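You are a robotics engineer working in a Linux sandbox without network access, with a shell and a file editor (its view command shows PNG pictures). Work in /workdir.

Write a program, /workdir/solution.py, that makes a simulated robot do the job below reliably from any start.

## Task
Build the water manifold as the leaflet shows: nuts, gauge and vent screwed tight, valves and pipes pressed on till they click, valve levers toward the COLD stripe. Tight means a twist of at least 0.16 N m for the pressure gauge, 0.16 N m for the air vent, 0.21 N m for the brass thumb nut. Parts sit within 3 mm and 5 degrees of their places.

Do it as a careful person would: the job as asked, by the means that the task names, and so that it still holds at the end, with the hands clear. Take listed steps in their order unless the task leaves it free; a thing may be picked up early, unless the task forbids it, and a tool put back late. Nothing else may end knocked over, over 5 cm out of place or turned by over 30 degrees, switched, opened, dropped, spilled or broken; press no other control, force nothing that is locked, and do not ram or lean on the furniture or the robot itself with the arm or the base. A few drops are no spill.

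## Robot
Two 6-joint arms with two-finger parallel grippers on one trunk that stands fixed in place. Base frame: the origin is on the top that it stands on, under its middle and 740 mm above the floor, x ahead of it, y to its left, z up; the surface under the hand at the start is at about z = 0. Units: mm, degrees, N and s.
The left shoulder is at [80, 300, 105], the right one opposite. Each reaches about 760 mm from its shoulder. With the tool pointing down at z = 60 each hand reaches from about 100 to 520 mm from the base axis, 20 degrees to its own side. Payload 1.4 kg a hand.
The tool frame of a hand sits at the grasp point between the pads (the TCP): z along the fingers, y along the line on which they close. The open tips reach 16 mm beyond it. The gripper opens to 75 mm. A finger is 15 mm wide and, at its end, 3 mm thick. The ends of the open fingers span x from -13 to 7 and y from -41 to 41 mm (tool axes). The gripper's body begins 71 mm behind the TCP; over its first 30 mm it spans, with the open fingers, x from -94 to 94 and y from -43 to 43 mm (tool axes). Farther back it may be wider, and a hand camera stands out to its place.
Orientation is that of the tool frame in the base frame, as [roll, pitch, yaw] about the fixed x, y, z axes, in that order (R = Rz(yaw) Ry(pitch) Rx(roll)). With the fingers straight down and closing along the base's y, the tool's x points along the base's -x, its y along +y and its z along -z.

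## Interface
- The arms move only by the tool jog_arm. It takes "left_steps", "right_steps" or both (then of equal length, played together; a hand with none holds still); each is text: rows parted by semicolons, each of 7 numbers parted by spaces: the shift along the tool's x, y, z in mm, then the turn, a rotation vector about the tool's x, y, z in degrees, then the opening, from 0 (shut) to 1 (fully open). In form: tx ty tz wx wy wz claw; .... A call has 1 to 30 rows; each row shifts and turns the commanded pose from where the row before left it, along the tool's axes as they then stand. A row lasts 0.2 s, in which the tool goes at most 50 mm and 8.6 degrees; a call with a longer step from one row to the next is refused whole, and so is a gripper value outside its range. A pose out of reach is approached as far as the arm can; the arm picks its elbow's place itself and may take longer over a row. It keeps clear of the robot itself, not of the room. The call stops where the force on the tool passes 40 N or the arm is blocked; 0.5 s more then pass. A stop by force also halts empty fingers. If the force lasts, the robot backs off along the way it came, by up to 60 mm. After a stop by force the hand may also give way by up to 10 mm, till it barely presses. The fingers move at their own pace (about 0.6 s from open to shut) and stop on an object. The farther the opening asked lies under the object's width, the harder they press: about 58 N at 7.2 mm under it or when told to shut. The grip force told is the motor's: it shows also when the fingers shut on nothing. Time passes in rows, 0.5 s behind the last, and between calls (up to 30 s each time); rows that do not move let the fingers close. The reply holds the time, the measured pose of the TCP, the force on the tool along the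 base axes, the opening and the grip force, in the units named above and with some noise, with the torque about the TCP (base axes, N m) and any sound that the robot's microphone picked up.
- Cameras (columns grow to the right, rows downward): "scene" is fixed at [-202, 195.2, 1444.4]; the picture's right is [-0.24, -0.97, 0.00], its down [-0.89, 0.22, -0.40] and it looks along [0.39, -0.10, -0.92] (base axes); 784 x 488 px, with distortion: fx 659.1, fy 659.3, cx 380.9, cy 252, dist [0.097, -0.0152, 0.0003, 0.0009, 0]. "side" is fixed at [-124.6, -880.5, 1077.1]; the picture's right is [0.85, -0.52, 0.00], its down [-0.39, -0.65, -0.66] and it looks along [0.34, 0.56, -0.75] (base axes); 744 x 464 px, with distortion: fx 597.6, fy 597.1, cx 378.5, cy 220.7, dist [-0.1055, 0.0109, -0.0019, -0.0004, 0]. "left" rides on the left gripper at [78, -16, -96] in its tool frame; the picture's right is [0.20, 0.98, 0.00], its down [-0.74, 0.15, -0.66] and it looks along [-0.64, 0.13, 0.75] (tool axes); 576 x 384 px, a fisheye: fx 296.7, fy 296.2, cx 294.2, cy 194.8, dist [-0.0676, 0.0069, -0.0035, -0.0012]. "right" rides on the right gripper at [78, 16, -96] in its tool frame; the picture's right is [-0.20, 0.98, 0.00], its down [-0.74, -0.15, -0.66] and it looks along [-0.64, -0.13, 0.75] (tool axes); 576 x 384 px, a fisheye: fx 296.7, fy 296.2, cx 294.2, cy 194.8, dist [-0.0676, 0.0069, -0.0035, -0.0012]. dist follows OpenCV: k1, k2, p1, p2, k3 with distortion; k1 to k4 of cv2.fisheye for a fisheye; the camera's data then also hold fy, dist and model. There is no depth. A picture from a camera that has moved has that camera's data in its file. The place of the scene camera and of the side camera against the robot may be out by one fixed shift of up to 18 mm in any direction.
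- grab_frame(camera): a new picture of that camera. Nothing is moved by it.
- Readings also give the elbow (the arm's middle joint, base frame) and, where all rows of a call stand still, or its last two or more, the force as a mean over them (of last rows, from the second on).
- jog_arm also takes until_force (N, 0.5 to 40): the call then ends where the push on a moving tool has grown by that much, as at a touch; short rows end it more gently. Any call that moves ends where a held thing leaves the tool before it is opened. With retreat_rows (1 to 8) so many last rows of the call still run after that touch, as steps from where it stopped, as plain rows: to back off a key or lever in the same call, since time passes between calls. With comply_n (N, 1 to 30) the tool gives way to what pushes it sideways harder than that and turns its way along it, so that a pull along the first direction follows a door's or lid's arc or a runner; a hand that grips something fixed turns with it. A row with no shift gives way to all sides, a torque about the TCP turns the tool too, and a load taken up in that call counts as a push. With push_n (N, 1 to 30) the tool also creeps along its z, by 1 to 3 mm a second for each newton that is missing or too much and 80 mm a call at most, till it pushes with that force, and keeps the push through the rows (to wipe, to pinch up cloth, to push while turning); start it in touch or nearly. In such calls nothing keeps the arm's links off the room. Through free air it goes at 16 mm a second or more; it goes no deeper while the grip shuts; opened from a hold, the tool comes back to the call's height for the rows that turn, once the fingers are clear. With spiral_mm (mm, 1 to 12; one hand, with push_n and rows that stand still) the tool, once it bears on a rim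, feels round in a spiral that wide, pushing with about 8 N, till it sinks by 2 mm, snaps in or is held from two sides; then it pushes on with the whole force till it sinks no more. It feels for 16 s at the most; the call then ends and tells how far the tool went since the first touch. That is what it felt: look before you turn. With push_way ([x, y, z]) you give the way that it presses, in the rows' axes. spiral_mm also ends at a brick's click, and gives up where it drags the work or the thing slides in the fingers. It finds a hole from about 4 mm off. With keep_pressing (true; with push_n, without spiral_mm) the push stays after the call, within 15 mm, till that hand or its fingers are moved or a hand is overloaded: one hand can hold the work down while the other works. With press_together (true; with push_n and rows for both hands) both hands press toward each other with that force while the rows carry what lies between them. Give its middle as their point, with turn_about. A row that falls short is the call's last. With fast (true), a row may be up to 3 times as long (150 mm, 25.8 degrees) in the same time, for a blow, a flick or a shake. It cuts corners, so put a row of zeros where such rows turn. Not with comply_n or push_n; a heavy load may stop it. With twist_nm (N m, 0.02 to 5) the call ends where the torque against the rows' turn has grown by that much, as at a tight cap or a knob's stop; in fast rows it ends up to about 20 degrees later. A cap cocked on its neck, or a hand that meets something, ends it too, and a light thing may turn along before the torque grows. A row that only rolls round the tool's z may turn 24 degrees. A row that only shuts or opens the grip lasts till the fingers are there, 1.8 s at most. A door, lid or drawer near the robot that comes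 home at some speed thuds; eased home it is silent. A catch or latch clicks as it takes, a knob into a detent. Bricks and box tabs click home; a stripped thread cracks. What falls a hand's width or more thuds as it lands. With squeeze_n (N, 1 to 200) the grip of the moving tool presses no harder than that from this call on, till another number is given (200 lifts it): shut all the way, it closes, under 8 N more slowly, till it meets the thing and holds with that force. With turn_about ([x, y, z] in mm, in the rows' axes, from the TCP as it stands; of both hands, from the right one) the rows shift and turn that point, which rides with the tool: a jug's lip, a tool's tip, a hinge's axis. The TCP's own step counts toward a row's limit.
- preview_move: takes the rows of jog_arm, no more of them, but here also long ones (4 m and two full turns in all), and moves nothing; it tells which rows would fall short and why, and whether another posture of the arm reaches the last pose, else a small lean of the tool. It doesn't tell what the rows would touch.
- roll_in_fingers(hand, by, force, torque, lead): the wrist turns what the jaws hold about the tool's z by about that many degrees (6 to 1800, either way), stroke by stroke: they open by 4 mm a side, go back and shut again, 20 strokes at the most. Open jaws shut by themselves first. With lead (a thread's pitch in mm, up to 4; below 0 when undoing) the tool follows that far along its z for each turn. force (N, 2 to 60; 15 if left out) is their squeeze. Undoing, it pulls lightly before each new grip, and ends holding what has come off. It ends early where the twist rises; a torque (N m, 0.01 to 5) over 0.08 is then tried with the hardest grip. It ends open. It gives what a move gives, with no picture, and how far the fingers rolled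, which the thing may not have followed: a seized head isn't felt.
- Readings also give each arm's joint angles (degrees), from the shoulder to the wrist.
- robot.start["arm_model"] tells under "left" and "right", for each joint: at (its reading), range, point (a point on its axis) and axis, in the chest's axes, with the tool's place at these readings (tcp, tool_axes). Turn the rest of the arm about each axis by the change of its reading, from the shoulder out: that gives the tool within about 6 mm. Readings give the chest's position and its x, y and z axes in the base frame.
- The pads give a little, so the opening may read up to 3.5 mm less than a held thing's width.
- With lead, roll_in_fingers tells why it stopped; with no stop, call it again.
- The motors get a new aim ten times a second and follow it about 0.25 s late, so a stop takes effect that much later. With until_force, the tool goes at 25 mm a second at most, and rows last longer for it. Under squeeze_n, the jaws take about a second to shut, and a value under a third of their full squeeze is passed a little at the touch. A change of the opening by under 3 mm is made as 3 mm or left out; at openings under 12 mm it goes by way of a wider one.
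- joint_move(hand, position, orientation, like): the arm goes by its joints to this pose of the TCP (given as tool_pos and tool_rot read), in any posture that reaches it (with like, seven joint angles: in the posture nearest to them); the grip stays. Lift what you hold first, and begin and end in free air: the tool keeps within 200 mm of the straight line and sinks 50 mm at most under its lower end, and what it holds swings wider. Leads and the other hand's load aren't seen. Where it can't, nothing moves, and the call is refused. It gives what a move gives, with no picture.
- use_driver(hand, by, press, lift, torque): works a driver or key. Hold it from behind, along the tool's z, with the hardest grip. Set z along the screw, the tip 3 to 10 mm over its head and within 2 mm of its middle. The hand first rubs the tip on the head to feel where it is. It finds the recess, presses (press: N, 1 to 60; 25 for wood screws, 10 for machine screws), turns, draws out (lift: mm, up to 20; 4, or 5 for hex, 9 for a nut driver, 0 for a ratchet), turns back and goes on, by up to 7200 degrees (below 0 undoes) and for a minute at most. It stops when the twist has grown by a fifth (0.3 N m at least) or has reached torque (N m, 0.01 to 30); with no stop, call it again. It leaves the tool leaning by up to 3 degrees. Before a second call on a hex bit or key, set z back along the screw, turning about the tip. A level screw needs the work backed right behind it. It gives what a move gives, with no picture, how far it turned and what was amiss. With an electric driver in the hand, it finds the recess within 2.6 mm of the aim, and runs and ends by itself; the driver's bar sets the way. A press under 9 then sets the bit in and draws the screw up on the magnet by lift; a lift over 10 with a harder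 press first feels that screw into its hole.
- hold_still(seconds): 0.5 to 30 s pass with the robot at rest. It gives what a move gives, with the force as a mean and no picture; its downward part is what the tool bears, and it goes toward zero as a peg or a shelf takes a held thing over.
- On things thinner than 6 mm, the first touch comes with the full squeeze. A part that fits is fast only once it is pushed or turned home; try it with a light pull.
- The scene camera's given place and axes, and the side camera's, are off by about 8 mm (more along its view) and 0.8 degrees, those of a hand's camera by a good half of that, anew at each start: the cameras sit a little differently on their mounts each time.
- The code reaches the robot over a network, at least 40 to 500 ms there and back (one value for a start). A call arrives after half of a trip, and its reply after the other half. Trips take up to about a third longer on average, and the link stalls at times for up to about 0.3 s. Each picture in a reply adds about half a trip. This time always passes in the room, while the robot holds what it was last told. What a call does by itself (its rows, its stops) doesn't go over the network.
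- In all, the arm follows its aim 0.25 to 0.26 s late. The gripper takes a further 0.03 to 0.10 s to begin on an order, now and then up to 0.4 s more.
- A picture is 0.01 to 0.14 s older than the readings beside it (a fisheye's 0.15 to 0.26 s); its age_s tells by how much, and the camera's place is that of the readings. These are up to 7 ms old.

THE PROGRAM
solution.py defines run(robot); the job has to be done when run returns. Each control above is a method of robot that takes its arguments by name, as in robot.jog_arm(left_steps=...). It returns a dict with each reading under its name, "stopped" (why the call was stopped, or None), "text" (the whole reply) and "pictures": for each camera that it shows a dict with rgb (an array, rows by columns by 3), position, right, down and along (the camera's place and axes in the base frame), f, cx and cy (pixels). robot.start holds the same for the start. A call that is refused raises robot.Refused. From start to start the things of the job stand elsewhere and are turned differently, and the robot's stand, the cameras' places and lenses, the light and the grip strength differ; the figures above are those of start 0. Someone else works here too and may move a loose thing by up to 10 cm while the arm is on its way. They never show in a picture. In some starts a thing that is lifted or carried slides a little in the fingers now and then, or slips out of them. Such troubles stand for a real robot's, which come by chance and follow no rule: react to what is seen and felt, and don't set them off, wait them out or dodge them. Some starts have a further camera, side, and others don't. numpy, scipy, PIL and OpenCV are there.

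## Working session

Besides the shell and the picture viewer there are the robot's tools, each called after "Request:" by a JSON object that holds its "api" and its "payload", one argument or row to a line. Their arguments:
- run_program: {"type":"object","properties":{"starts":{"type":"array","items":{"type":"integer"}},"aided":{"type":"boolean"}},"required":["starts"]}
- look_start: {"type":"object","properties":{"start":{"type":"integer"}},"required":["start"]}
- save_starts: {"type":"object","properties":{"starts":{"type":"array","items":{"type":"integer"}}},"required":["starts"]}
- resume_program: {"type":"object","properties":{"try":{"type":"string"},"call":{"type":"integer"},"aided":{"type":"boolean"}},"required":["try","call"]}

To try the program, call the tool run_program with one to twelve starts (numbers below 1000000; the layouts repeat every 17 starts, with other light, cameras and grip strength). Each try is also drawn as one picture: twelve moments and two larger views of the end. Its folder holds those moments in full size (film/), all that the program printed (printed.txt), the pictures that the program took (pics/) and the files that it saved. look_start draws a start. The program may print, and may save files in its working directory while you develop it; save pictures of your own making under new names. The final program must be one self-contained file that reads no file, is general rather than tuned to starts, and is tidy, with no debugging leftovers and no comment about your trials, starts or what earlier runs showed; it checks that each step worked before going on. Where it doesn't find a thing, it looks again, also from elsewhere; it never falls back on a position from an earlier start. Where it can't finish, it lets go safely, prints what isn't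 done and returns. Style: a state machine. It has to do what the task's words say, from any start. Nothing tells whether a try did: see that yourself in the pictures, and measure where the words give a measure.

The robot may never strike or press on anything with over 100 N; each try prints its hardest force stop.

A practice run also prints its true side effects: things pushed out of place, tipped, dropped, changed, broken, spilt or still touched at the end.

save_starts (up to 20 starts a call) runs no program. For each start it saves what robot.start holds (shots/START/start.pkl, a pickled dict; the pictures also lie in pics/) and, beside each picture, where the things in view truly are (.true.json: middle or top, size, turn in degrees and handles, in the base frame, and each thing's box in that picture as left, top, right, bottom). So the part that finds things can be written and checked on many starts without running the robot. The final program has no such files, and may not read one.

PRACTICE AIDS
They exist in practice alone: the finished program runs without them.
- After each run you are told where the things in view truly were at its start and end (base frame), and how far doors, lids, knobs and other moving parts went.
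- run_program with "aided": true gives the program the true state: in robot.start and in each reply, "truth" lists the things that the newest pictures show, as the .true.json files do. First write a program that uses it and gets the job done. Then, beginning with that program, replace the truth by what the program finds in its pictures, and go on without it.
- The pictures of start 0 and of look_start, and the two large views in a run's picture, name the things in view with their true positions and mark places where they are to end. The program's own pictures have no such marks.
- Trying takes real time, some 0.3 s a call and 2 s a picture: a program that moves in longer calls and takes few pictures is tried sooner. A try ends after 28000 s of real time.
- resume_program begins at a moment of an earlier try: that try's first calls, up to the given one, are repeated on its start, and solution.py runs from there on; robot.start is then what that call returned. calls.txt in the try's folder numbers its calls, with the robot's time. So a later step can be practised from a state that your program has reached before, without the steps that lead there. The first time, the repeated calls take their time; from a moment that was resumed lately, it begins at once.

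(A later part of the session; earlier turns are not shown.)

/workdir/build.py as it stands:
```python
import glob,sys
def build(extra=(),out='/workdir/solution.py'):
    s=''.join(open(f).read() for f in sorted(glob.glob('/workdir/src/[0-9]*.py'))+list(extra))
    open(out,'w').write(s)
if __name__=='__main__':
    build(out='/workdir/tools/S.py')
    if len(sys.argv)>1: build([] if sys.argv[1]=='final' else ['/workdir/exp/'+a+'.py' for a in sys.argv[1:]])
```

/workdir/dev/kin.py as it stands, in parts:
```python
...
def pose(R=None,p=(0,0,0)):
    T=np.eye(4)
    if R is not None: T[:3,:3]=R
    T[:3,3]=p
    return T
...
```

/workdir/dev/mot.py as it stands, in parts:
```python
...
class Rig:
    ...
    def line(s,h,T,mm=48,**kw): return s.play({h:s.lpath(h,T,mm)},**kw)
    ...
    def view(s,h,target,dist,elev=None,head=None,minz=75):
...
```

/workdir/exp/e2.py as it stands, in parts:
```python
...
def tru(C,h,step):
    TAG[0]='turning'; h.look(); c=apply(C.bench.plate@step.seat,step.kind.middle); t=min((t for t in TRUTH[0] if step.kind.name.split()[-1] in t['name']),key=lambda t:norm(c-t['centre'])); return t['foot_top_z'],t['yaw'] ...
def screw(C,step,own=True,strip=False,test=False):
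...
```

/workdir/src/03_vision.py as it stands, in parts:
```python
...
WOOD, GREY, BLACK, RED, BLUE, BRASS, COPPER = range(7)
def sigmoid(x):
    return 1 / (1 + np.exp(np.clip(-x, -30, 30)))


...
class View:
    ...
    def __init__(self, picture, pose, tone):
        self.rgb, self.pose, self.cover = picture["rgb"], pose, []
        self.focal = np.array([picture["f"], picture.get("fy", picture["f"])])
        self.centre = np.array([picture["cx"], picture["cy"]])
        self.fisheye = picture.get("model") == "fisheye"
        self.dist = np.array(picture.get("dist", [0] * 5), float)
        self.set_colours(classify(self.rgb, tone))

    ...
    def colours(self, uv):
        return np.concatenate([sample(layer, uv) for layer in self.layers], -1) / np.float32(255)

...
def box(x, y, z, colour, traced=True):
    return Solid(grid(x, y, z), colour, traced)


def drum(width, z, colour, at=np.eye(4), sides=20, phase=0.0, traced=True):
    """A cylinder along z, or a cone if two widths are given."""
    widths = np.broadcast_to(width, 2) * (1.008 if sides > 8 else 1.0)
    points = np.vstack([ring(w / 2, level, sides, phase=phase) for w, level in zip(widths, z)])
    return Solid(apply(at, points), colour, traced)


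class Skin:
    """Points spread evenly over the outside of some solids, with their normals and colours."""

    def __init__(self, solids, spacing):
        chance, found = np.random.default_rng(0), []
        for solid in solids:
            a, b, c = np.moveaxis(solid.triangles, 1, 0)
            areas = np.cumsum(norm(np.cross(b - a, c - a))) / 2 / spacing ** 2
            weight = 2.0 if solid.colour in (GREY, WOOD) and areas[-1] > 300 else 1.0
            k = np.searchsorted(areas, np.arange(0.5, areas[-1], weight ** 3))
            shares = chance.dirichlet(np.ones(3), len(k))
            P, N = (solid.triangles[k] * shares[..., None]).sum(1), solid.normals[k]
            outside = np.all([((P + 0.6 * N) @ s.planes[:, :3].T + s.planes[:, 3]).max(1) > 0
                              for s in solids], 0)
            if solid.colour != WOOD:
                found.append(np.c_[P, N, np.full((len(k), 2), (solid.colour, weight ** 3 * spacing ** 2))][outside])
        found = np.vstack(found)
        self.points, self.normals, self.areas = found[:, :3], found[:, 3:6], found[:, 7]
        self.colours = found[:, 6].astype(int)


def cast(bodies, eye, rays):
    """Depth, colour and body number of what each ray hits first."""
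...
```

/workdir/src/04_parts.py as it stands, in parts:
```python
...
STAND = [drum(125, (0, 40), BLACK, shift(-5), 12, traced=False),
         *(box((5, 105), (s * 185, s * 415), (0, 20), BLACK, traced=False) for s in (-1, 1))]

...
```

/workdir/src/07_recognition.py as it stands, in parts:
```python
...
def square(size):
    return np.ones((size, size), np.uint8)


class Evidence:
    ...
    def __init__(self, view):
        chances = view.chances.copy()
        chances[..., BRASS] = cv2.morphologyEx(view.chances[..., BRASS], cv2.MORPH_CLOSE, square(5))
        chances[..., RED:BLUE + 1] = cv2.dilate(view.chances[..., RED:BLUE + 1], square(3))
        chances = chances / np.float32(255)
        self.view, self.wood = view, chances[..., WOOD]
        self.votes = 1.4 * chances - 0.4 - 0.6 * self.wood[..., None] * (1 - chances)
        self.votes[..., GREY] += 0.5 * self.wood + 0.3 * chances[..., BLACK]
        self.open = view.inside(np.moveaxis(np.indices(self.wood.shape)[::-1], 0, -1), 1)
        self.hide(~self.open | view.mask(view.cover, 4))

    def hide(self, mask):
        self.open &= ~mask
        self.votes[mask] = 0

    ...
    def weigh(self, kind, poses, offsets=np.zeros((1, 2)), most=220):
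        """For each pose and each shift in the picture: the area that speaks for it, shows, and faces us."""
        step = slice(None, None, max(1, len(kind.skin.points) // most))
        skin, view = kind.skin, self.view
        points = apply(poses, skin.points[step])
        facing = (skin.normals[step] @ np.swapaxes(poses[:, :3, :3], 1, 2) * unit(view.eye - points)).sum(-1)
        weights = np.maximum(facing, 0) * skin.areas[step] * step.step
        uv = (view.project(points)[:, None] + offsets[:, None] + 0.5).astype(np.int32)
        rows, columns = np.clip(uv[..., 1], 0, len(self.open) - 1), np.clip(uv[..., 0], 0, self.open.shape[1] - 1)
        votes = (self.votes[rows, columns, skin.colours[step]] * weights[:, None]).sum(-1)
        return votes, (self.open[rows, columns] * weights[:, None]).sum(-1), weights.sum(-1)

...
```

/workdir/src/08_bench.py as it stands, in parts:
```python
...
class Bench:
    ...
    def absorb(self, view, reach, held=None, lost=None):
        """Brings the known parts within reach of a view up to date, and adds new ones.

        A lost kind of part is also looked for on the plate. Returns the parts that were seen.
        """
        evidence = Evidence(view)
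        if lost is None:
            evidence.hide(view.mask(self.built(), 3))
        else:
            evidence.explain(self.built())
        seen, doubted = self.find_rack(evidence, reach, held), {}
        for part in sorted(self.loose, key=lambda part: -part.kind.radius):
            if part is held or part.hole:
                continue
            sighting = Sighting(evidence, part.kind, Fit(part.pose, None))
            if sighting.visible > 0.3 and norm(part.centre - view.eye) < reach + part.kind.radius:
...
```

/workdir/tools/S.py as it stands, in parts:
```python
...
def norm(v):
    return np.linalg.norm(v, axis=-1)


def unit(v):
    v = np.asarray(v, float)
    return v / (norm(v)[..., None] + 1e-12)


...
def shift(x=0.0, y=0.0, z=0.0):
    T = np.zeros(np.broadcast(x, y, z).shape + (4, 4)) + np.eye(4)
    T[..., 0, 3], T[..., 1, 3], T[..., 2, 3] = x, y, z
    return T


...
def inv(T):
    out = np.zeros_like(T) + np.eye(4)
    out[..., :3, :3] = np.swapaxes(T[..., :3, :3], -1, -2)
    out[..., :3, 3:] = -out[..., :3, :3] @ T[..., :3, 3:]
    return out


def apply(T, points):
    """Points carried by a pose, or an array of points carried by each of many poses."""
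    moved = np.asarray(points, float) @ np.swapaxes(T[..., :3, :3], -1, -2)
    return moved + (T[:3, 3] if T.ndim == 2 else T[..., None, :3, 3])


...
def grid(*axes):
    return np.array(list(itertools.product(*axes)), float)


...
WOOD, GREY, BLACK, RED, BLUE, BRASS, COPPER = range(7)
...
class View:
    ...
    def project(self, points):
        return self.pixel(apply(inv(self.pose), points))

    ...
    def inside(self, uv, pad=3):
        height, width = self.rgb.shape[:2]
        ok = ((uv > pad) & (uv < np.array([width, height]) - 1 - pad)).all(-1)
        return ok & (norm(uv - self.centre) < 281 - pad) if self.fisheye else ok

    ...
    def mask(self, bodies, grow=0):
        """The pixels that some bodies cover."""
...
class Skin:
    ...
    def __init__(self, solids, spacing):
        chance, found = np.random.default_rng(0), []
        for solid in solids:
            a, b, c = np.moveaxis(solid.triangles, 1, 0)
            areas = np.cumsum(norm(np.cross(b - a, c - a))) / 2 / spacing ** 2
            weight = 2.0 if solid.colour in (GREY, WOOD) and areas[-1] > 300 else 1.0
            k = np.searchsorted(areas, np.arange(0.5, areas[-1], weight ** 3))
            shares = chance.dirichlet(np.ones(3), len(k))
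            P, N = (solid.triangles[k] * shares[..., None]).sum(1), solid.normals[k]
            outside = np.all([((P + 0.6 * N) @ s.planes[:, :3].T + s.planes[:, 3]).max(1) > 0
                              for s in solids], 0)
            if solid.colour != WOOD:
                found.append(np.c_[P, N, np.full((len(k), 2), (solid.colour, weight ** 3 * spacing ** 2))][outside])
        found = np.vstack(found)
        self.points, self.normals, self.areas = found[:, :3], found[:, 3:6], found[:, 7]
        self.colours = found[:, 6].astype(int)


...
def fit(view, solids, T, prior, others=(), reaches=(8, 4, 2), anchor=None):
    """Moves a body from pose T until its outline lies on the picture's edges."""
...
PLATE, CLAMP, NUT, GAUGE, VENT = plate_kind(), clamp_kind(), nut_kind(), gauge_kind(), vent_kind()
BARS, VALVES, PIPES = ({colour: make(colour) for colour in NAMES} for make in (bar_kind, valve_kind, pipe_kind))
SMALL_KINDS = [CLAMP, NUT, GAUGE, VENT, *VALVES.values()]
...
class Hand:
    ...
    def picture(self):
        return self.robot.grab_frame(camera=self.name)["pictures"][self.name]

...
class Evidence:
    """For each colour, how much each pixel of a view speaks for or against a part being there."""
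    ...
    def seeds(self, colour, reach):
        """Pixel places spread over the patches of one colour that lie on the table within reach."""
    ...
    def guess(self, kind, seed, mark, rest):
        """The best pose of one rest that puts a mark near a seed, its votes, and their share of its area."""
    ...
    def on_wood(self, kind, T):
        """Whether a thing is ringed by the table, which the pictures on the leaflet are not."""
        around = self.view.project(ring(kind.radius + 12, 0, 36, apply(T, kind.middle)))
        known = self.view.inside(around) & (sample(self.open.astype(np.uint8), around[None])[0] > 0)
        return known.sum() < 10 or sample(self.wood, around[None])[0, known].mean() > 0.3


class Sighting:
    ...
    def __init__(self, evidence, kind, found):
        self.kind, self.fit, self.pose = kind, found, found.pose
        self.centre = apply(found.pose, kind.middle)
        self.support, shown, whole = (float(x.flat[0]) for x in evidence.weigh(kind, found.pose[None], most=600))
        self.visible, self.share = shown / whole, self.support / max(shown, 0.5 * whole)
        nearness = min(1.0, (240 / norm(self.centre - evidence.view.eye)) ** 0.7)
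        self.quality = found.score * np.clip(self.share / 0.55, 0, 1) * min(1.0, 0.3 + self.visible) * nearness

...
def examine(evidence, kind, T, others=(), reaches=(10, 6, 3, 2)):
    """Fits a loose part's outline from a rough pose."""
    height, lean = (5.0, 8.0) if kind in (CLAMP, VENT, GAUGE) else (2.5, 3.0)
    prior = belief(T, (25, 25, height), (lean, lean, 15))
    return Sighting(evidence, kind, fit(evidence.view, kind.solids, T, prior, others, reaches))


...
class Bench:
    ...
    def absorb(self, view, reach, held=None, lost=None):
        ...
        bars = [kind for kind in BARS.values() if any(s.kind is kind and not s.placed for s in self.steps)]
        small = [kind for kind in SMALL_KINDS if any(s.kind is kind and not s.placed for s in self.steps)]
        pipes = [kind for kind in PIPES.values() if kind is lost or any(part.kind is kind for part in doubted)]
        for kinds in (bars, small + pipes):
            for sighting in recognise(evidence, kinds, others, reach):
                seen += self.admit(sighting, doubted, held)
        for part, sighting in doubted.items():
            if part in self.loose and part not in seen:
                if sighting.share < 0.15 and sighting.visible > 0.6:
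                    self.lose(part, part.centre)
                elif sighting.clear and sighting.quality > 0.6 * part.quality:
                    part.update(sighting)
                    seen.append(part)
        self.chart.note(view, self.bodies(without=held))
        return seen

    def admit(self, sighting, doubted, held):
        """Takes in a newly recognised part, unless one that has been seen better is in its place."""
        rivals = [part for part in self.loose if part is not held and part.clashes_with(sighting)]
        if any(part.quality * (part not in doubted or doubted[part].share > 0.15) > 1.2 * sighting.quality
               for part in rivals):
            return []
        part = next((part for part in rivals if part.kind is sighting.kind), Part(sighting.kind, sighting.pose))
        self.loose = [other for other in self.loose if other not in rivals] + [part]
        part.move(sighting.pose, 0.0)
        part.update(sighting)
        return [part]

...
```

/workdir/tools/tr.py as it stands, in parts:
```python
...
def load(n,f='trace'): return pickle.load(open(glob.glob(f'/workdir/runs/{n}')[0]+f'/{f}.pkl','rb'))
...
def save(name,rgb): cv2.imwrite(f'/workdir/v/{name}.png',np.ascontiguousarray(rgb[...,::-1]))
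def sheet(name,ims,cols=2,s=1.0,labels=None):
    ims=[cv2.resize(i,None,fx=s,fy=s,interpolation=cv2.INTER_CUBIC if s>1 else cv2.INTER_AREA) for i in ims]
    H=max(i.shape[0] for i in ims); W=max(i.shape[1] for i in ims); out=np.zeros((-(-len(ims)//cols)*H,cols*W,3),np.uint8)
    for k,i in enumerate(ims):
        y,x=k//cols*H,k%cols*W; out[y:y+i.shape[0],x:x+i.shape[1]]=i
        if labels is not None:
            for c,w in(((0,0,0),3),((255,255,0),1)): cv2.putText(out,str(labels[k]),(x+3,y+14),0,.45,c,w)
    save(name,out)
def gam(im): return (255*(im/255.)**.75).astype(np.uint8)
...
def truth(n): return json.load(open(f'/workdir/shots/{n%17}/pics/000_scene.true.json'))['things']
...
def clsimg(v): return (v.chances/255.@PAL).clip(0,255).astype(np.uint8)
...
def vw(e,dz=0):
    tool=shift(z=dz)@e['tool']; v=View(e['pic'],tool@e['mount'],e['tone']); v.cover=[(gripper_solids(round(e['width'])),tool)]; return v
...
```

```bash
cd /workdir/tools; cat > t13.py <<'E'
from tr import *
import sys
ims=[];lab=[]
for spec in sys.argv[1:]:
  n,x,y=map(int,spec.split(',')); t=min(truth(n),key=lambda t:np.hypot(t['centre'][0]-x,t['centre'][1]-y)); c=np.array(t['centre'])
  for i,e in enumerate(load(f'010_start{n}','log')):
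    if e['tag']!='survey': continue
    v=vw(e); uv=v.project(c); d=norm(c-v.eye)
    if not(v.inside(uv,30) and d<520): continue
    ev=Evidence(v)
    if not ev.open[int(uv[1]),int(uv[0])]: continue
    G=[]
    for col in (BRASS,GREY,BLACK):
      for s in ev.seeds(col,600):
        if norm(s-uv)<16: G+=[(k,*ev.guess(k,s,m,r)) for k in SMALL_KINDS for cc,m in k.marks if cc==col for r in k.rests]
    G.sort(key=lambda g:-g[2]); S=[examine(ev,*g[:2],(),(8,5,3,2)) for g in G[:4]]
    print(n,i,t['name'][:9],round(d),[(s.kind.name[:6],round(g[2]),round(float(g[3]),2),round(s.share,2),round(s.fit.score,2)) for g,s in zip(G,S)])
    x,y=uv.astype(int); r=29; ims.append(np.vstack([cv2.resize(a[y-r:y+r,x-r:x+r],(150,150),interpolation=cv2.INTER_CUBIC) for a in (gam(v.rgb),clsimg(v))])); lab.append(f'{n}:{i} {d:.0f}')
sheet('a',ims[:24],12,1,lab)
E
python t13.py 9,634,-102 10,561,-106 13,193,-268 13,213,-455 13,278,-219 7,532,-364 7,203,-34 7,609,-365 11,496,-66 9,475,528 7,214,274
```

```text
9 15 pressure  494 [('gauge', 546, 0.22, -0.06, 0.35), ('gauge', 411, 0.17, -0.02, 0.4), ('gauge', 245, 0.1, 0.11, 0.88), ('gauge', 244, 0.1, 0.12, 0.88)]
9 22 pressure  486 [('gauge', 395, 0.16, -0.07, 0.43), ('gauge', 127, 0.05, 0.05, 0.69), ('gauge', 30, 0.01, -0.12, 0.58), ('gauge', -533, -0.33, -0.34, 0.16)]
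10 14 pressure  480 [('nut', 287, 0.52, 0.42, 0.63), ('gauge', 263, 0.17, 0.18, 0.53), ('gauge', 257, 0.16, 0.18, 0.54), ('nut', 216, 0.31, 0.27, 0.49)]
10 22 pressure  455 [('gauge', 341, 0.21, 0.26, 0.58), ('nut', 308, 0.5, 0.2, 0.26), ('nut', 305, 0.44, 0.29, 0.19), ('gauge', 242, 0.15, 0.26, 0.59)]
13 11 blue shut 376 [('blue v', 542, 0.28, 0.36, 0.73), ('nut', 461, 0.67, 0.53, 0.36), ('vent', 446, 0.43, 0.23, 0.27), ('nut', 432, 0.84, 0.51, 0.34)]
13 11 blue shut 379 [('blue v', 740, 0.4, 0.45, 0.74), ('vent', 583, 0.42, 0.33, 0.32), ('nut', 576, 0.83, 0.78, 0.36), ('vent', 527, 0.42, 0.36, 0.31)]
13 13 blue shut 364 [('blue v', 702, 0.37, 0.41, 0.64), ('vent', 633, 0.46, 0.35, 0.31), ('vent', 610, 0.45, 0.39, 0.28), ('nut', 587, 0.85, 0.73, 0.43)]
13 16 blue shut 435 [('nut', 229, 0.36, 0.24, 0.4), ('nut', 208, 0.3, 0.23, 0.53), ('vent', 101, 0.08, -0.07, 0.16), ('vent', 27, 0.02, -0.03, 0.24)]
7 11 pressure  461 [('gauge', 319, 0.13, 0.06, 0.34), ('gauge', 76, 0.03, 0.02, 0.72), ('gauge', 26, 0.01, 0.01, 0.5), ('gauge', -437, -0.28, -0.21, 0.13)]
7 14 pressure  476 [('gauge', 356, 0.19, -0.1, 0.2), ('gauge', -26, -0.01, -0.06, 0.62), ('gauge', -147, -0.14, -0.14, 0.2), ('gauge', -884, -0.64, -0.64, 0.02)]
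7 11 blue shut 471 [('blue v', 600, 0.31, 0.22, 0.63), ('nut', 587, 0.83, 0.8, 0.61), ('nut', 573, 0.9, 0.82, 0.5), ('vent', 529, 0.38, 0.35, 0.38)]
7 13 blue shut 419 [('blue v', 772, 0.39, 0.4, 0.52), ('vent', 660, 0.49, 0.44, 0.25), ('nut', 606, 0.85, 0.77, 0.46), ('vent', 586, 0.42, 0.39, 0.36)]
7 14 blue shut 384 [('blue v', 745, 0.4, 0.43, 0.69), ('vent', 643, 0.48, 0.42, 0.3), ('nut', 619, 0.87, 0.77, 0.4), ('vent', 602, 0.45, 0.38, 0.4)]
11 14 pressure  412 [('gauge', 420, 0.17, 0.16, 0.82), ('gauge', 292, 0.12, 0.01, 0.53), ('gauge', -66, -0.03, -0.15, 0.18), ('gauge', -422, -0.27, -0.3, 0.26)]
11 18 pressure  477 [('gauge', 452, 0.18, -0.04, 0.38), ('gauge', 279, 0.12, 0.1, 0.85), ('gauge', 250, 0.1, -0.07, 0.41), ('gauge', 247, 0.1, 0.09, 0.79)]
9 17 clamp bar 467 [('clamp', 798, 0.38, 0.3, 0.71), ('clamp', 623, 0.31, 0.25, 0.38), ('clamp', 605, 0.24, 0.25, 0.42), ('clamp', 445, 0.39, 0.33, 0.31)]
9 20 clamp bar 348 []
9 21 clamp bar 390 [('clamp', 1084, 0.52, 0.4, 0.6), ('clamp', 824, 0.3, 0.27, 0.4), ('clamp', 682, 0.28, 0.22, 0.37), ('clamp', 633, 0.22, 0.14, 0.35)]
```

View /workdir/v/a.png

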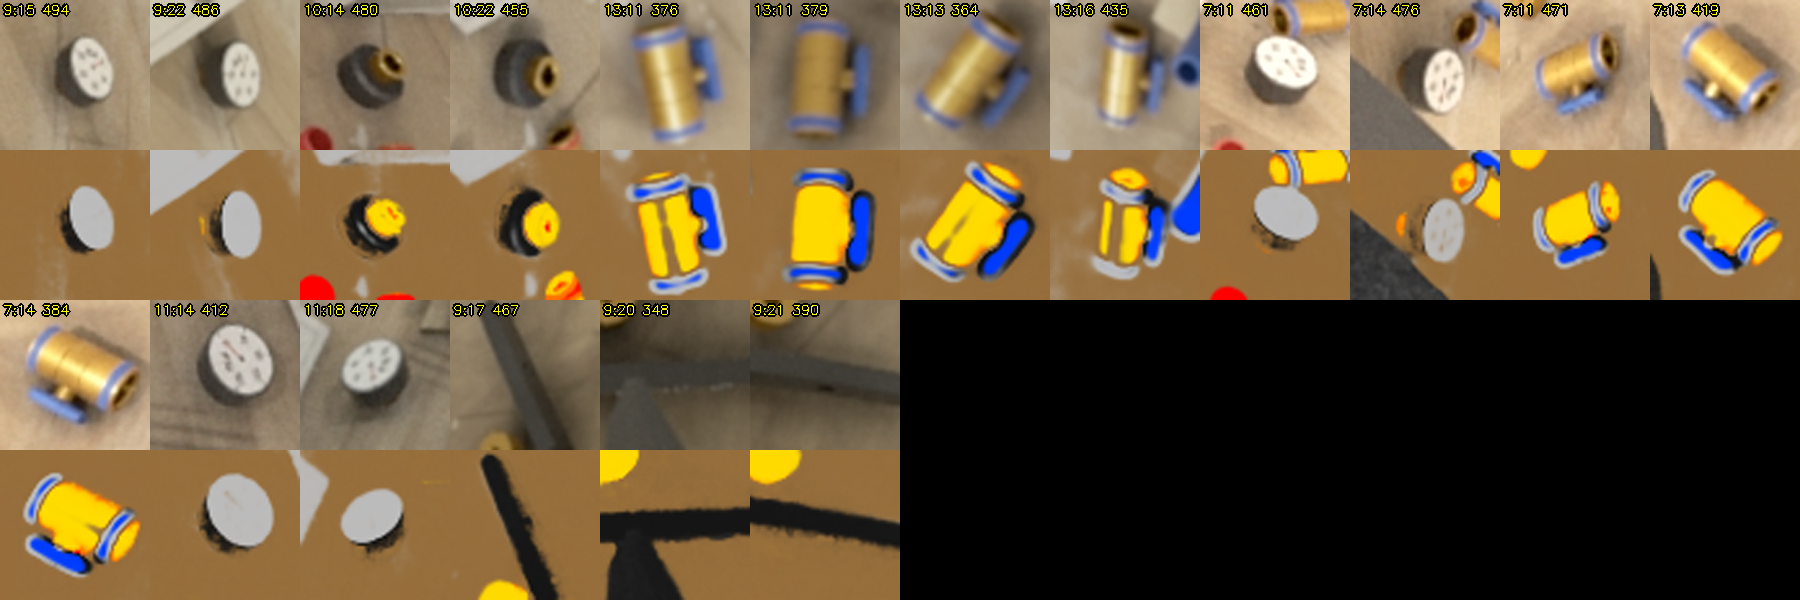

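```bash
cd /workdir/tools; cat > t15.py <<'E'
from tr import *
pts={'side':[],'top':[],'shadow':[]}
def feats(v):
    r,g,b=np.moveaxis(np.log(cv2.GaussianBlur(v.rgb.astype(np.float32),(0,0),0.6)+4),-1,0); t=v.tone
    u,w,l=r-g-t[0],b-g-t[1],g-t[2]; return np.dstack([-0.5*u+0.86*w,l])
er=lambda m,k:cv2.erode(m.astype(np.uint8),np.ones((k,k),np.uint8))>0
K={k.name:k for k in [CLAMP,GAUGE,NUT,VENT,*VALVES.values(),*BARS.values()]}
for run in glob.glob('/workdir/runs/01[12]_*'):
    for e in pickle.load(open(run+'/log.pkl','rb')):
        if not e['tag'].startswith(('look','hover')) or not e['bodies']: continue
        name,T,sc,_=e['bodies'][0]
        if name not in K or sc<.5: continue
        v=vw(e); v.tone=e['tone']; F=feats(v); k=K[name]; cov=v.mask(v.cover,6); m=v.mask([(k.solids,T)])
        if name in('clamp','gauge'):
            blk=v.mask([([s for s in k.solids if s.colour==BLACK],T)])&~v.mask([([s for s in k.solids if s.colour==GREY],T)],2)
            pts['side' if name=='gauge' else 'top'].append(F[er(blk,5)&~cov])
        pts['shadow'].append(F[v.mask([(k.solids,T)],12)&~v.mask([(k.solids,T)],3)&~cov])
im=np.zeros((400,600,3))
for c,(k,P) in enumerate(pts.items()):
    P=np.vstack(P); print(k,len(P),np.percentile(P,[5,25,50,75,95],axis=0).T.round(2))
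    H=np.histogram2d(-P[:,1],P[:,0],bins=(100,100),range=((-.5,2.),(-.25,.5)))[0]; im[...,c]=cv2.resize(np.log1p(H/len(P)*2e4)/np.log(400)*255,(600,400),interpolation=0)
im=im.clip(0,255).astype(np.uint8)
for l in (0,.5,1,1.5): cv2.line(im,(0,int((l+.5)*160)),(600,int((l+.5)*160)),(90,90,90),1)
for c in (0,.1,.2): cv2.line(im,(int((c+.25)*800),0),(int((c+.25)*800),400),(90,90,90),1)
save('a',im)
E
python t15.py
```

```text
side 393 [[ 0.07  0.09  0.1   0.11  0.13]
 [-1.18 -1.15 -1.13 -1.09 -0.92]]
top 61855 [[ 0.13  0.17  0.18  0.2   0.23]
 [-1.22 -1.1  -1.02 -0.91 -0.77]]
shadow 370917 [[-0.07 -0.04 -0.02  0.01  0.05]
 [-0.97 -0.6  -0.35 -0.17  0.04]]
```

```bash
cd /workdir/tools; cat > t16.py <<'E'
from tr import *
def feats(v):
    r,g,b=np.moveaxis(np.log(cv2.GaussianBlur(v.rgb.astype(np.float32),(0,0),0.6)+4),-1,0); t=v.tone
    u,w,l=r-g-t[0],b-g-t[1],g-t[2]; return np.dstack([-0.5*u+0.86*w,l])
ims=[]
for n,i,x,y in ((9,15,634,-102),(7,11,532,-364),(7,14,532,-364),(11,14,496,-66),(10,14,561,-106),(9,17,475,528),(9,21,475,528),(10,17,208,704),(13,13,278,-219)):
    v=vw(load(f'010_start{n}','log')[i]); F=feats(v); u,w=v.project(np.array([x,y,15.])).astype(int); r=30
    if min(u,w)<r: continue
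    c=lambda a:cv2.resize(a[w-r:w+r,u-r:u+r],(180,180),interpolation=0)
    cm=lambda a,lo,hi:cv2.applyColorMap(((a-lo)/(hi-lo)*255).clip(0,255).astype(np.uint8),cv2.COLORMAP_JET)[...,::-1]
    ims.append(np.vstack([c(gam(v.rgb)),c(cm(F[...,0],-.1,.2)),c(cm(F[...,1],-1.5,0.3))]))
sheet('b',ims,9)
a=cv2.imread('/workdir/v/a.png'); b=cv2.imread('/workdir/v/b.png'); cv2.imwrite('/workdir/v/a.png',np.vstack([np.pad(a,((0,0),(0,b.shape[1]-600),(0,0))),b]))
E
python t16.py
```

```text
Traceback (most recent call last):
  File "/workdir/tools/t16.py", line 7, in <module>
    v=vw(load(f'010_start{n}','log')[i]); F=feats(v); u,w=v.project(np.array([x,y,15.])).astype(int); r=30
                                            ~~~~~^^^
  File "/workdir/tools/t16.py", line 3, in feats
    r,g,b=np.moveaxis(np.log(cv2.GaussianBlur(v.rgb.astype(np.float32),(0,0),0.6)+4),-1,0); t=v.tone
                                                                                              ^^^^^^
AttributeError: 'View' object has no attribute 'tone'
```

```bash
cd /workdir/tools; sed -i "s/v=vw(load(f'010_start{n}','log')\[i\]); F/e=load(f'010_start{n}','log')[i]; v=vw(e); v.tone=e['tone']; F/" t16.py; python t16.py
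```

```text
(no output)
```

View /workdir/v/a.png

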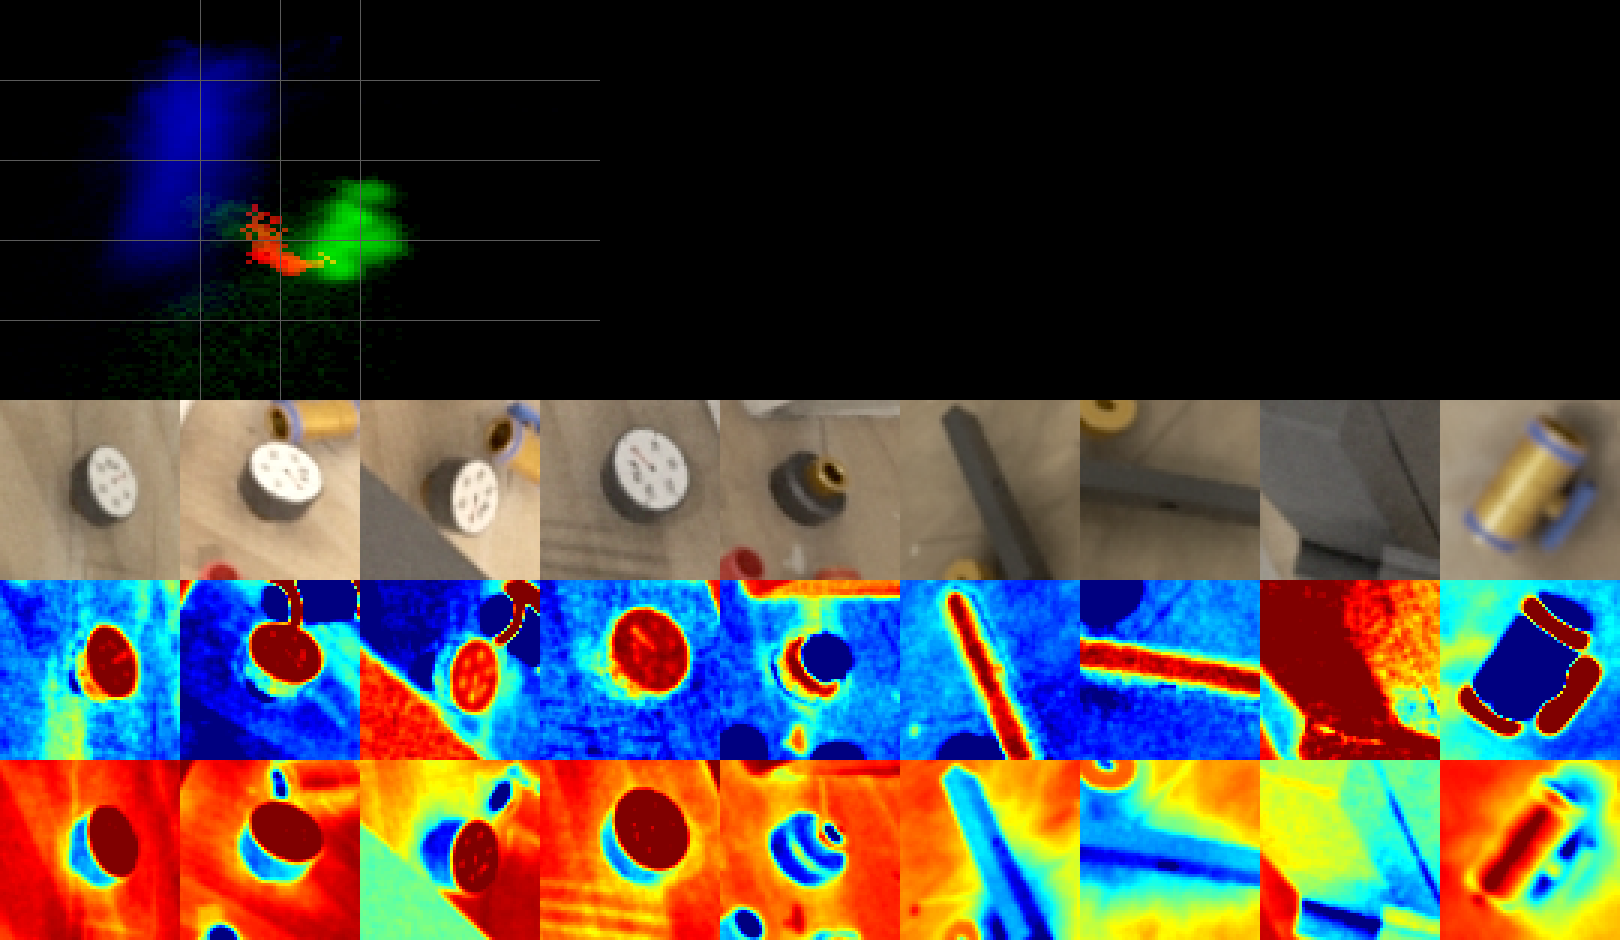

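```bash
cd /workdir; python - <<'E'
def sub(p,a,b,n=1):
    p='/workdir/src/'+p; s=open(p).read(); assert a in s,(p,a); open(p,'w').write(s.replace(a,b) if n==0 else s.replace(a,b,n))
sub('03_vision.py','self.rgb, self.pose, self.cover = picture["rgb"], pose, []','self.rgb, self.pose, self.tone, self.cover = picture["rgb"], pose, tone, []')
sub('03_vision.py','''    """Points spread evenly over the outside of some solids, with their normals and colours."""
''','''    """Points spread evenly over the outside of some solids, with their normals and colours."""

    WAYS = unit([way for way in grid(*[range(-2, 3)] * 3) if np.abs(way).max() == 2])
''')
sub('03_vision.py','''        self.colours = found[:, 6].astype(int)
''','''        self.colours, self.solids = found[:, 6].astype(int), solids

    @functools.cache
    def exposed(self, way):
        """Which points the solids themselves do not hide from one of the ways."""
        eye = 2000 * self.WAYS[way]
        hidden = cast([(self.solids, np.eye(4))], eye, unit(self.points - eye))[0] < norm(self.points - eye) - 1
        return ~hidden | (self.normals @ self.WAYS[way] < 0.05)
''')
sub('07_recognition.py','''        chances[..., RED:BLUE + 1] = cv2.dilate(view.chances[..., RED:BLUE + 1], square(3))
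''','''        chances[..., RED:COPPER] = cv2.dilate(chances[..., RED:COPPER], square(3))
''')
sub('07_recognition.py','''        self.open = view.inside(np''','''        shade = sigmoid((view.tone[2] - 0.7 - np.log(view.rgb[..., 1] + np.float32(4))) / 0.1)
        self.votes[..., BLACK] = np.maximum(self.votes[..., BLACK], 1.2 * shade * self.wood - 1)
        self.open = view.inside(np''')
sub('07_recognition.py','''        weights = np.maximum(facing, 0) * skin.areas[step] * step.step
''','''        weights = np.maximum(facing, 0) * skin.areas[step] * step.step
        if kind.radius < 50:
            ways = (apply(inv(poses), [view.eye])[:, 0] - kind.middle) @ Skin.WAYS.T
            weights *= np.array([skin.exposed(int(way))[step] for way in ways.argmax(1)])
''')
sub('04_parts.py','''         *(box((5, 105), (s * 185, s * 415), (0, 20), BLACK, traced=False) for s in (-1, 1))]''','''         *(box((5, 105), (s * 195, s * 405), (0, 8), BLACK, traced=False) for s in (-1, 1)),
         *(drum(110, (0, 150), BLACK, shift(60, s * 300), 12, traced=False) for s in (-1, 1))]''')
sub('08_bench.py','''        evidence = Evidence(view)
''','''        evidence = Evidence(view)
        evidence.hide(view.mask([(STAND, np.eye(4))], 2))
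''')
E
python build.py; cd tools; python t14.py 9 10 13 7 11 14
```

```text
9 [1.7, 0.9, 0.3, 0.5, 1.7, 0.2, 1.2, 0.8, 2.2, 0.9, 0.1, 2.7]
    nut:1/0.69 blue v:2/0.65 clamp:1/0.61 red ba:2/0.59 vent:4/0.59 red va:4/0.59 nut:1/0.56 red va:1/0.56 blue b:1/0.56 blue v:2/0.51 red pi:3/0.49 blue v:2/0.49 clamp:1/0.49 red va:3/0.40
   missing [('pressure g', [634.0, -102.0])]
10 [2.1, 0.2, 0.2, 1.4, 0.6, 0.3, 1.4, 2.5, 0.4, 1.5, 0.2, 2.3]
    nut:3/0.71 red va:1/0.64 clamp:2/0.63 nut:1/0.61 vent:2/0.58 blue v:2/0.57 blue v:1/0.57 clamp:4/0.55 blue b:2/0.52 red va:1/0.51 red va:5/0.51 red ba:1/0.44 blue v:1/0.42 red pi:5/0.40 gauge:5/0.36
   missing []
13 [2.4, 0.7, 2.3, 0.4, 0.5, 1.2, 1.8, 0.9, 2.3, 0.3, 0.7, 2.5]
    clamp:1/0.64 nut:0/0.62 nut:4/0.62 red ba:1/0.60 clamp:2/0.60 vent:1/0.60 blue v:2/0.57 red va:1/0.56 red va:1/0.51 red va:2/0.51 blue v:1/0.48 blue b:1/0.47 red pi:10/0.38
   missing [('pressure g', [193.0, -268.0]), ('blue shuto', [278.0, -219.0])]
7 [1.8, 0.6, 2.2, 1.0, 0.4, 0.2, 1.3, 1.8]
   FALSE vent [ 612. -373.    6.] 0.38
    clamp:2/0.72 blue v:1/0.65 nut:2/0.56 blue b:2/0.52 vent:2/0.51 nut:2/0.51 blue v:1/0.50 red ba:3/0.48 red pi:2/0.47 red va:2/0.41 red va:1/0.36
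   missing [('clamp bar', [214.0, 274.0]), ('pressure g', [532.0, -364.0]), ('red shutof', [656.0, -555.0]), ('blue shuto', [609.0, -365.0])]
11 [2.7, 0.3, 0.3, 1.4, 0.4, 0.3, 0.7, 2.4, 0.4]
   FALSE nut [539. 367.  14.] 0.28
    blue v:2/0.57 red va:1/0.56 red va:1/0.55 blue v:1/0.54 vent:5/0.53 red va:6/0.51 blue v:2/0.49 blue b:2/0.30 red pi:12/0.29
   missing [('red banded', [454.0, 351.0]), ('clamp bar', [292.0, 579.0]), ('clamp bar', [580.0, 515.0]), ('brass thum', [616.0, 480.0]), ('brass thum', [465.0, 548.0]), ('pressure g', [496.0, -66.0])]
14 [4.0, 1.2]
   FALSE vent [ 140. -355.   15.] 0.35
    red ba:2/0.48 blue b:2/0.46 blue v:3/0.42 red va:2/0.26
   missing [('clamp bar', [272.0, 404.0]), ('clamp bar', [478.0, 384.0]), ('brass thum', [678.0, 146.0]), ('brass thum', [453.0, 377.0]), ('pressure g', [510.0, -458.0]), ('air vent', [470.0, -600.0]), ('red shutof', [229.0, -625.0]), ('red shutof', [626.0, -496.0]), ('blue shuto', [74.0, -486.0]), ('blue shuto', [135.0, -361.0]), ('red pipe t', [373.0, -242.0])]
```

```bash
cd /workdir/tools; python t13.py 9,634,-102 13,193,-268 13,278,-219 7,532,-364 7,609,-365 11,496,-66 14,135,-361; python - <<'E'
from tr import *
v=vw(load('010_start11','log')[14]); ev=Evidence(v); c=np.array([496,-66,18.]); s=examine(ev,GAUGE,shift(496,-66)); print(s.share,s.fit.score,s.visible,s.centre)
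sk=GAUGE.skin; P=apply(s.pose,sk.points); f=(sk.normals@s.pose[:3,:3].T*unit(v.eye-P)).sum(1); uv=v.project(P).round().astype(int); way=int(((apply(inv(s.pose),v.eye)-GAUGE.middle)@Skin.WAYS.T).argmax()); w=f.clip(0)*sk.areas*sk.exposed(way)
for c in (GREY,BLACK,BRASS):
    k=sk.colours==c; print(c,k.sum(),w[k].sum(),(ev.votes[uv[k,1],uv[k,0],c]*w[k]).sum())
print(ev.on_wood(GAUGE,s.pose))
E
```

```text
9 15 pressure  494 [('gauge', 628, 0.26, -0.06, 0.35), ('gauge', 528, 0.22, -0.03, 0.44), ('gauge', 478, 0.21, 0.2, 0.9), ('gauge', 441, 0.2, 0.2, 0.88)]
9 22 pressure  486 [('gauge', 496, 0.2, -0.07, 0.43), ('gauge', 484, 0.23, 0.21, 0.69), ('gauge', 144, 0.06, -0.06, 0.62), ('gauge', -420, -0.29, -0.22, 0.16)]
13 11 blue shut 379 [('blue v', 993, 0.53, 0.55, 0.7), ('vent', 768, 0.58, 0.48, 0.34), ('vent', 767, 0.59, 0.51, 0.31), ('vent', 758, 0.58, 0.52, 0.41)]
13 13 blue shut 364 [('blue v', 1093, 0.58, 0.53, 0.6), ('vent', 825, 0.66, 0.55, 0.26), ('vent', 788, 0.62, 0.54, 0.38), ('vent', 770, 0.61, 0.61, 0.41)]
13 16 blue shut 435 [('blue v', 572, 0.31, 0.18, 0.33), ('blue v', 531, 0.29, 0.21, 0.34), ('vent', 497, 0.38, 0.28, 0.29), ('vent', 487, 0.37, 0.05, 0.32)]
7 11 pressure  461 [('gauge', 384, 0.16, 0.04, 0.37), ('gauge', 345, 0.15, 0.14, 0.72), ('gauge', 99, 0.05, 0.05, 0.45), ('gauge', -187, -0.13, -0.15, 0.13)]
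7 14 pressure  476 [('gauge', 409, 0.22, -0.03, 0.2), ('gauge', 300, 0.15, 0.12, 0.62), ('gauge', -132, -0.07, -0.15, 0.18), ('gauge', -627, -0.45, -0.32, 0.04)]
11 14 pressure  412 [('gauge', 529, 0.23, 0.2, 0.82), ('gauge', 388, 0.16, 0.06, 0.53), ('gauge', -16, -0.01, -0.13, 0.18), ('gauge', -300, -0.23, -0.26, 0.26)]
11 18 pressure  477 [('gauge', 570, 0.26, 0.21, 0.85), ('gauge', 532, 0.24, 0.22, 0.79), ('gauge', 531, 0.22, -0.01, 0.38), ('gauge', 444, 0.19, -0.08, 0.29)]
14 11 blue shut 494 [('vent', 931, 0.88, 0.87, 0.54), ('vent', 907, 0.84, 0.84, 0.47), ('vent', 853, 0.73, 0.69, 0.45), ('blue v', 729, 0.48, 0.57, 0.52)]
0.19995500547725187 0.8188538340779823 1.0 [499.89 -62.81  18.23]
1 25 913.3443890004606 874.1973081979688
2 802 1380.2643464724315 -399.1952471619144
5 239 19.196608509502138 -12.545055812237383
True
```

```bash
cd /workdir; cat > tools/ed.py <<'E'
def sub(p,a,b,n=1):
    import glob
    p=glob.glob('/workdir/src/'+p+'*')[0] if not p.startswith('/') else p; s=open(p).read(); assert a in s,(p,a); open(p,'w').write(s.replace(a,b) if n==0 else s.replace(a,b,n))
def cut(p,a,b,new):
    import glob
    p=glob.glob('/workdir/src/'+p+'*')[0] if not p.startswith('/') else p; s=open(p).read(); i=s.index(a); j=s.index(b,i) if b else len(s); open(p,'w').write(s[:i]+new+s[j:])
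E
cd tools; python - <<'E'
from ed import *
sub('03','''((P + 0.6 * N) @ s.planes[:, :3].T + s.planes[:, 3]).max(1) > 0
                              for s in solids], 0)''','''((P + out * N) @ s.planes[:, :3].T + s.planes[:, 3]).max(1) > 0
                              for s in solids for out in (0.05, 0.6)], 0)''')
sub('07','''        self.quality = found.score''','''        self.refuted = self.visible > 0.6 and self.share < 0.15 - 1.2 * (1 - nearness)
        self.quality = found.score''')
sub('08',"if sighting.share < 0.15 and sighting.visible > 0.6:","if sighting.refuted:")
sub('08',"part.quality * (part not in doubted or doubted[part].share > 0.15) > 1.2 * sighting.quality\n               for part in rivals","part.quality > 1.2 * sighting.quality and not (part in doubted and doubted[part].refuted)\n               for part in rivals")
E
cd ..; python build.py; cd tools; python t14.py 9 10 7 11 14 13 | cut -c1-330
```

```text
9 [1.8, 0.7, 0.3, 0.5, 2.3, 0.2, 1.5, 0.8, 2.4, 1.2, 0.2, 3.0]
   FALSE gauge [ 17. 759.  18.] 0.28
   FALSE gauge [ 157. -914.   20.] 0.23
    nut:1/0.69 blue v:2/0.65 clamp:1/0.61 red va:4/0.60 red ba:2/0.59 vent:4/0.59 red va:1/0.56 nut:1/0.56 blue b:1/0.56 gauge:2/0.52 red pi:3/0.49 clamp:1/0.49 blue v:1/0.49 blue v:6/0.48 red va:4/0.41
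   missing []
10 [2.1, 0.3, 0.3, 1.4, 0.6, 0.4, 1.4, 2.8, 0.4, 1.0, 0.2, 2.4]
   FALSE gauge [569. -45.  19.] 0.28
    nut:3/0.71 red va:1/0.64 clamp:2/0.63 nut:1/0.61 vent:2/0.60 blue v:2/0.57 blue v:1/0.57 clamp:4/0.55 blue b:2/0.52 red va:1/0.51 red va:5/0.51 red ba:1/0.45 blue v:1/0.42 red pi:5/0.40 gauge:5/0.36
   missing []
7 [1.9, 0.6, 2.5, 1.1, 0.4, 0.3, 1.6, 2.0]
   FALSE vent [ 395. -672.   20.] 0.4
   FALSE vent [ 612. -373.    6.] 0.39
    clamp:2/0.72 blue v:1/0.65 nut:2/0.56 blue b:2/0.52 vent:2/0.51 nut:2/0.51 blue v:1/0.50 red ba:3/0.48 red pi:2/0.47 gauge:1/0.42 red va:1/0.36
   missing [('clamp bar', [214.0, 274.0]), ('red shutof', [396.0, -676.0]), ('red shutof', [656.0, -555.0]), ('blue shuto', [609.0, -365.0])]
11 [2.9, 0.3, 0.3, 1.4, 0.4, 0.4, 0.8, 2.8, 0.5]
    blue v:2/0.57 red va:1/0.56 gauge:2/0.56 red va:1/0.55 vent:6/0.55 blue v:1/0.54 red va:7/0.52 blue v:2/0.50 red ba:2/0.33 blue b:2/0.32 red pi:12/0.29
   missing [('clamp bar', [292.0, 579.0]), ('clamp bar', [580.0, 515.0]), ('brass thum', [616.0, 480.0]), ('brass thum', [465.0, 548.0])]
14 [4.6, 1.4]
   FALSE vent [ 147. -360.   19.] 0.36
    red ba:2/0.50 blue b:2/0.48 blue v:2/0.40 red va:2/0.34
   missing [('clamp bar', [272.0, 404.0]), ('clamp bar', [478.0, 384.0]), ('brass thum', [678.0, 146.0]), ('brass thum', [453.0, 377.0]), ('pressure g', [510.0, -458.0]), ('air vent', [470.0, -600.0]), ('red shutof', [229.0, -625.0]), ('red shutof', [626.0, -496.0]), ('blue shuto', [74.0, -486.0]), ('blue shuto', [135.0, -361.0]
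13 [2.7, 0.8, 2.6, 0.5, 0.7, 1.7, 2.2, 1.1, 2.6, 0.4, 0.8, 2.9]
    clamp:1/0.64 nut:0/0.62 nut:4/0.62 red ba:1/0.60 clamp:2/0.60 vent:1/0.60 blue v:2/0.57 red va:1/0.56 blue v:1/0.51 red va:2/0.51 blue b:1/0.47 red va:2/0.47 blue v:1/0.45 red pi:10/0.38
   missing [('pressure g', [193.0, -268.0])]
```

```bash
cd /workdir/tools; python - <<'E'
from tr import *
for run in sorted(glob.glob('/workdir/runs/*/log.pkl')):
    n=int(run.split('start')[1].split('/')[0]); L=pickle.load(open(run,'rb')); T0=truth(n); rep=set(); out=[]
    if not isinstance(L,list): continue
    for e in L:
        for t in (e.get('truth') or []):
            same=[u for u in T0 if u['name']==t['name']]
            if not same or 'pipe' in t['name']: continue
            d=min(norm(np.subtract(u['centre'],t['centre'])) for u in same)
            if d>12 and t['foot_top_z'][0]<9 and (t['name'],round(t['centre'][0]/20)) not in rep and len(out)<4:
                rep.add((t['name'],round(t['centre'][0]/20))); out.append((e.get('tag'),t['name'][:14],t['centre'][:2],round(d),t['yaw']))
    if out and not run.split('/')[3].startswith(('011','012')): print(run.split('/')[3],out)
    elif out: print(run.split('/')[3],[o for o in out if 'back' in o[1] or 'band' in o[1] or o[0] in('plate','survey')])
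E
```

```text
008_start15 [('pressure gauge', 'air vent', [577.0, -439.0], 114, -51.0), ('pressure gauge', 'air vent', [655.0, -536.0], 239, 129.0)]
010_start1 [('look red bar', 'red banded man', [376.0, 373.0], 66, 0.0), ('held red bar', 'red banded man', [415.0, 380.0], 41, 0.0)]
011_start0 [('look nut', 'manifold backp', [432.0, 119.0], 140, -114.0)]
011_start1 []
011_start13 []
012_start0 []
012_start1 [('hover blue pipe', 'blue banded ma', [381.0, -197.0], 619, 35.0)]
012_start13 [('look blue bar', 'blue banded ma', [526.0, 336.0], 101, -2.0)]
```

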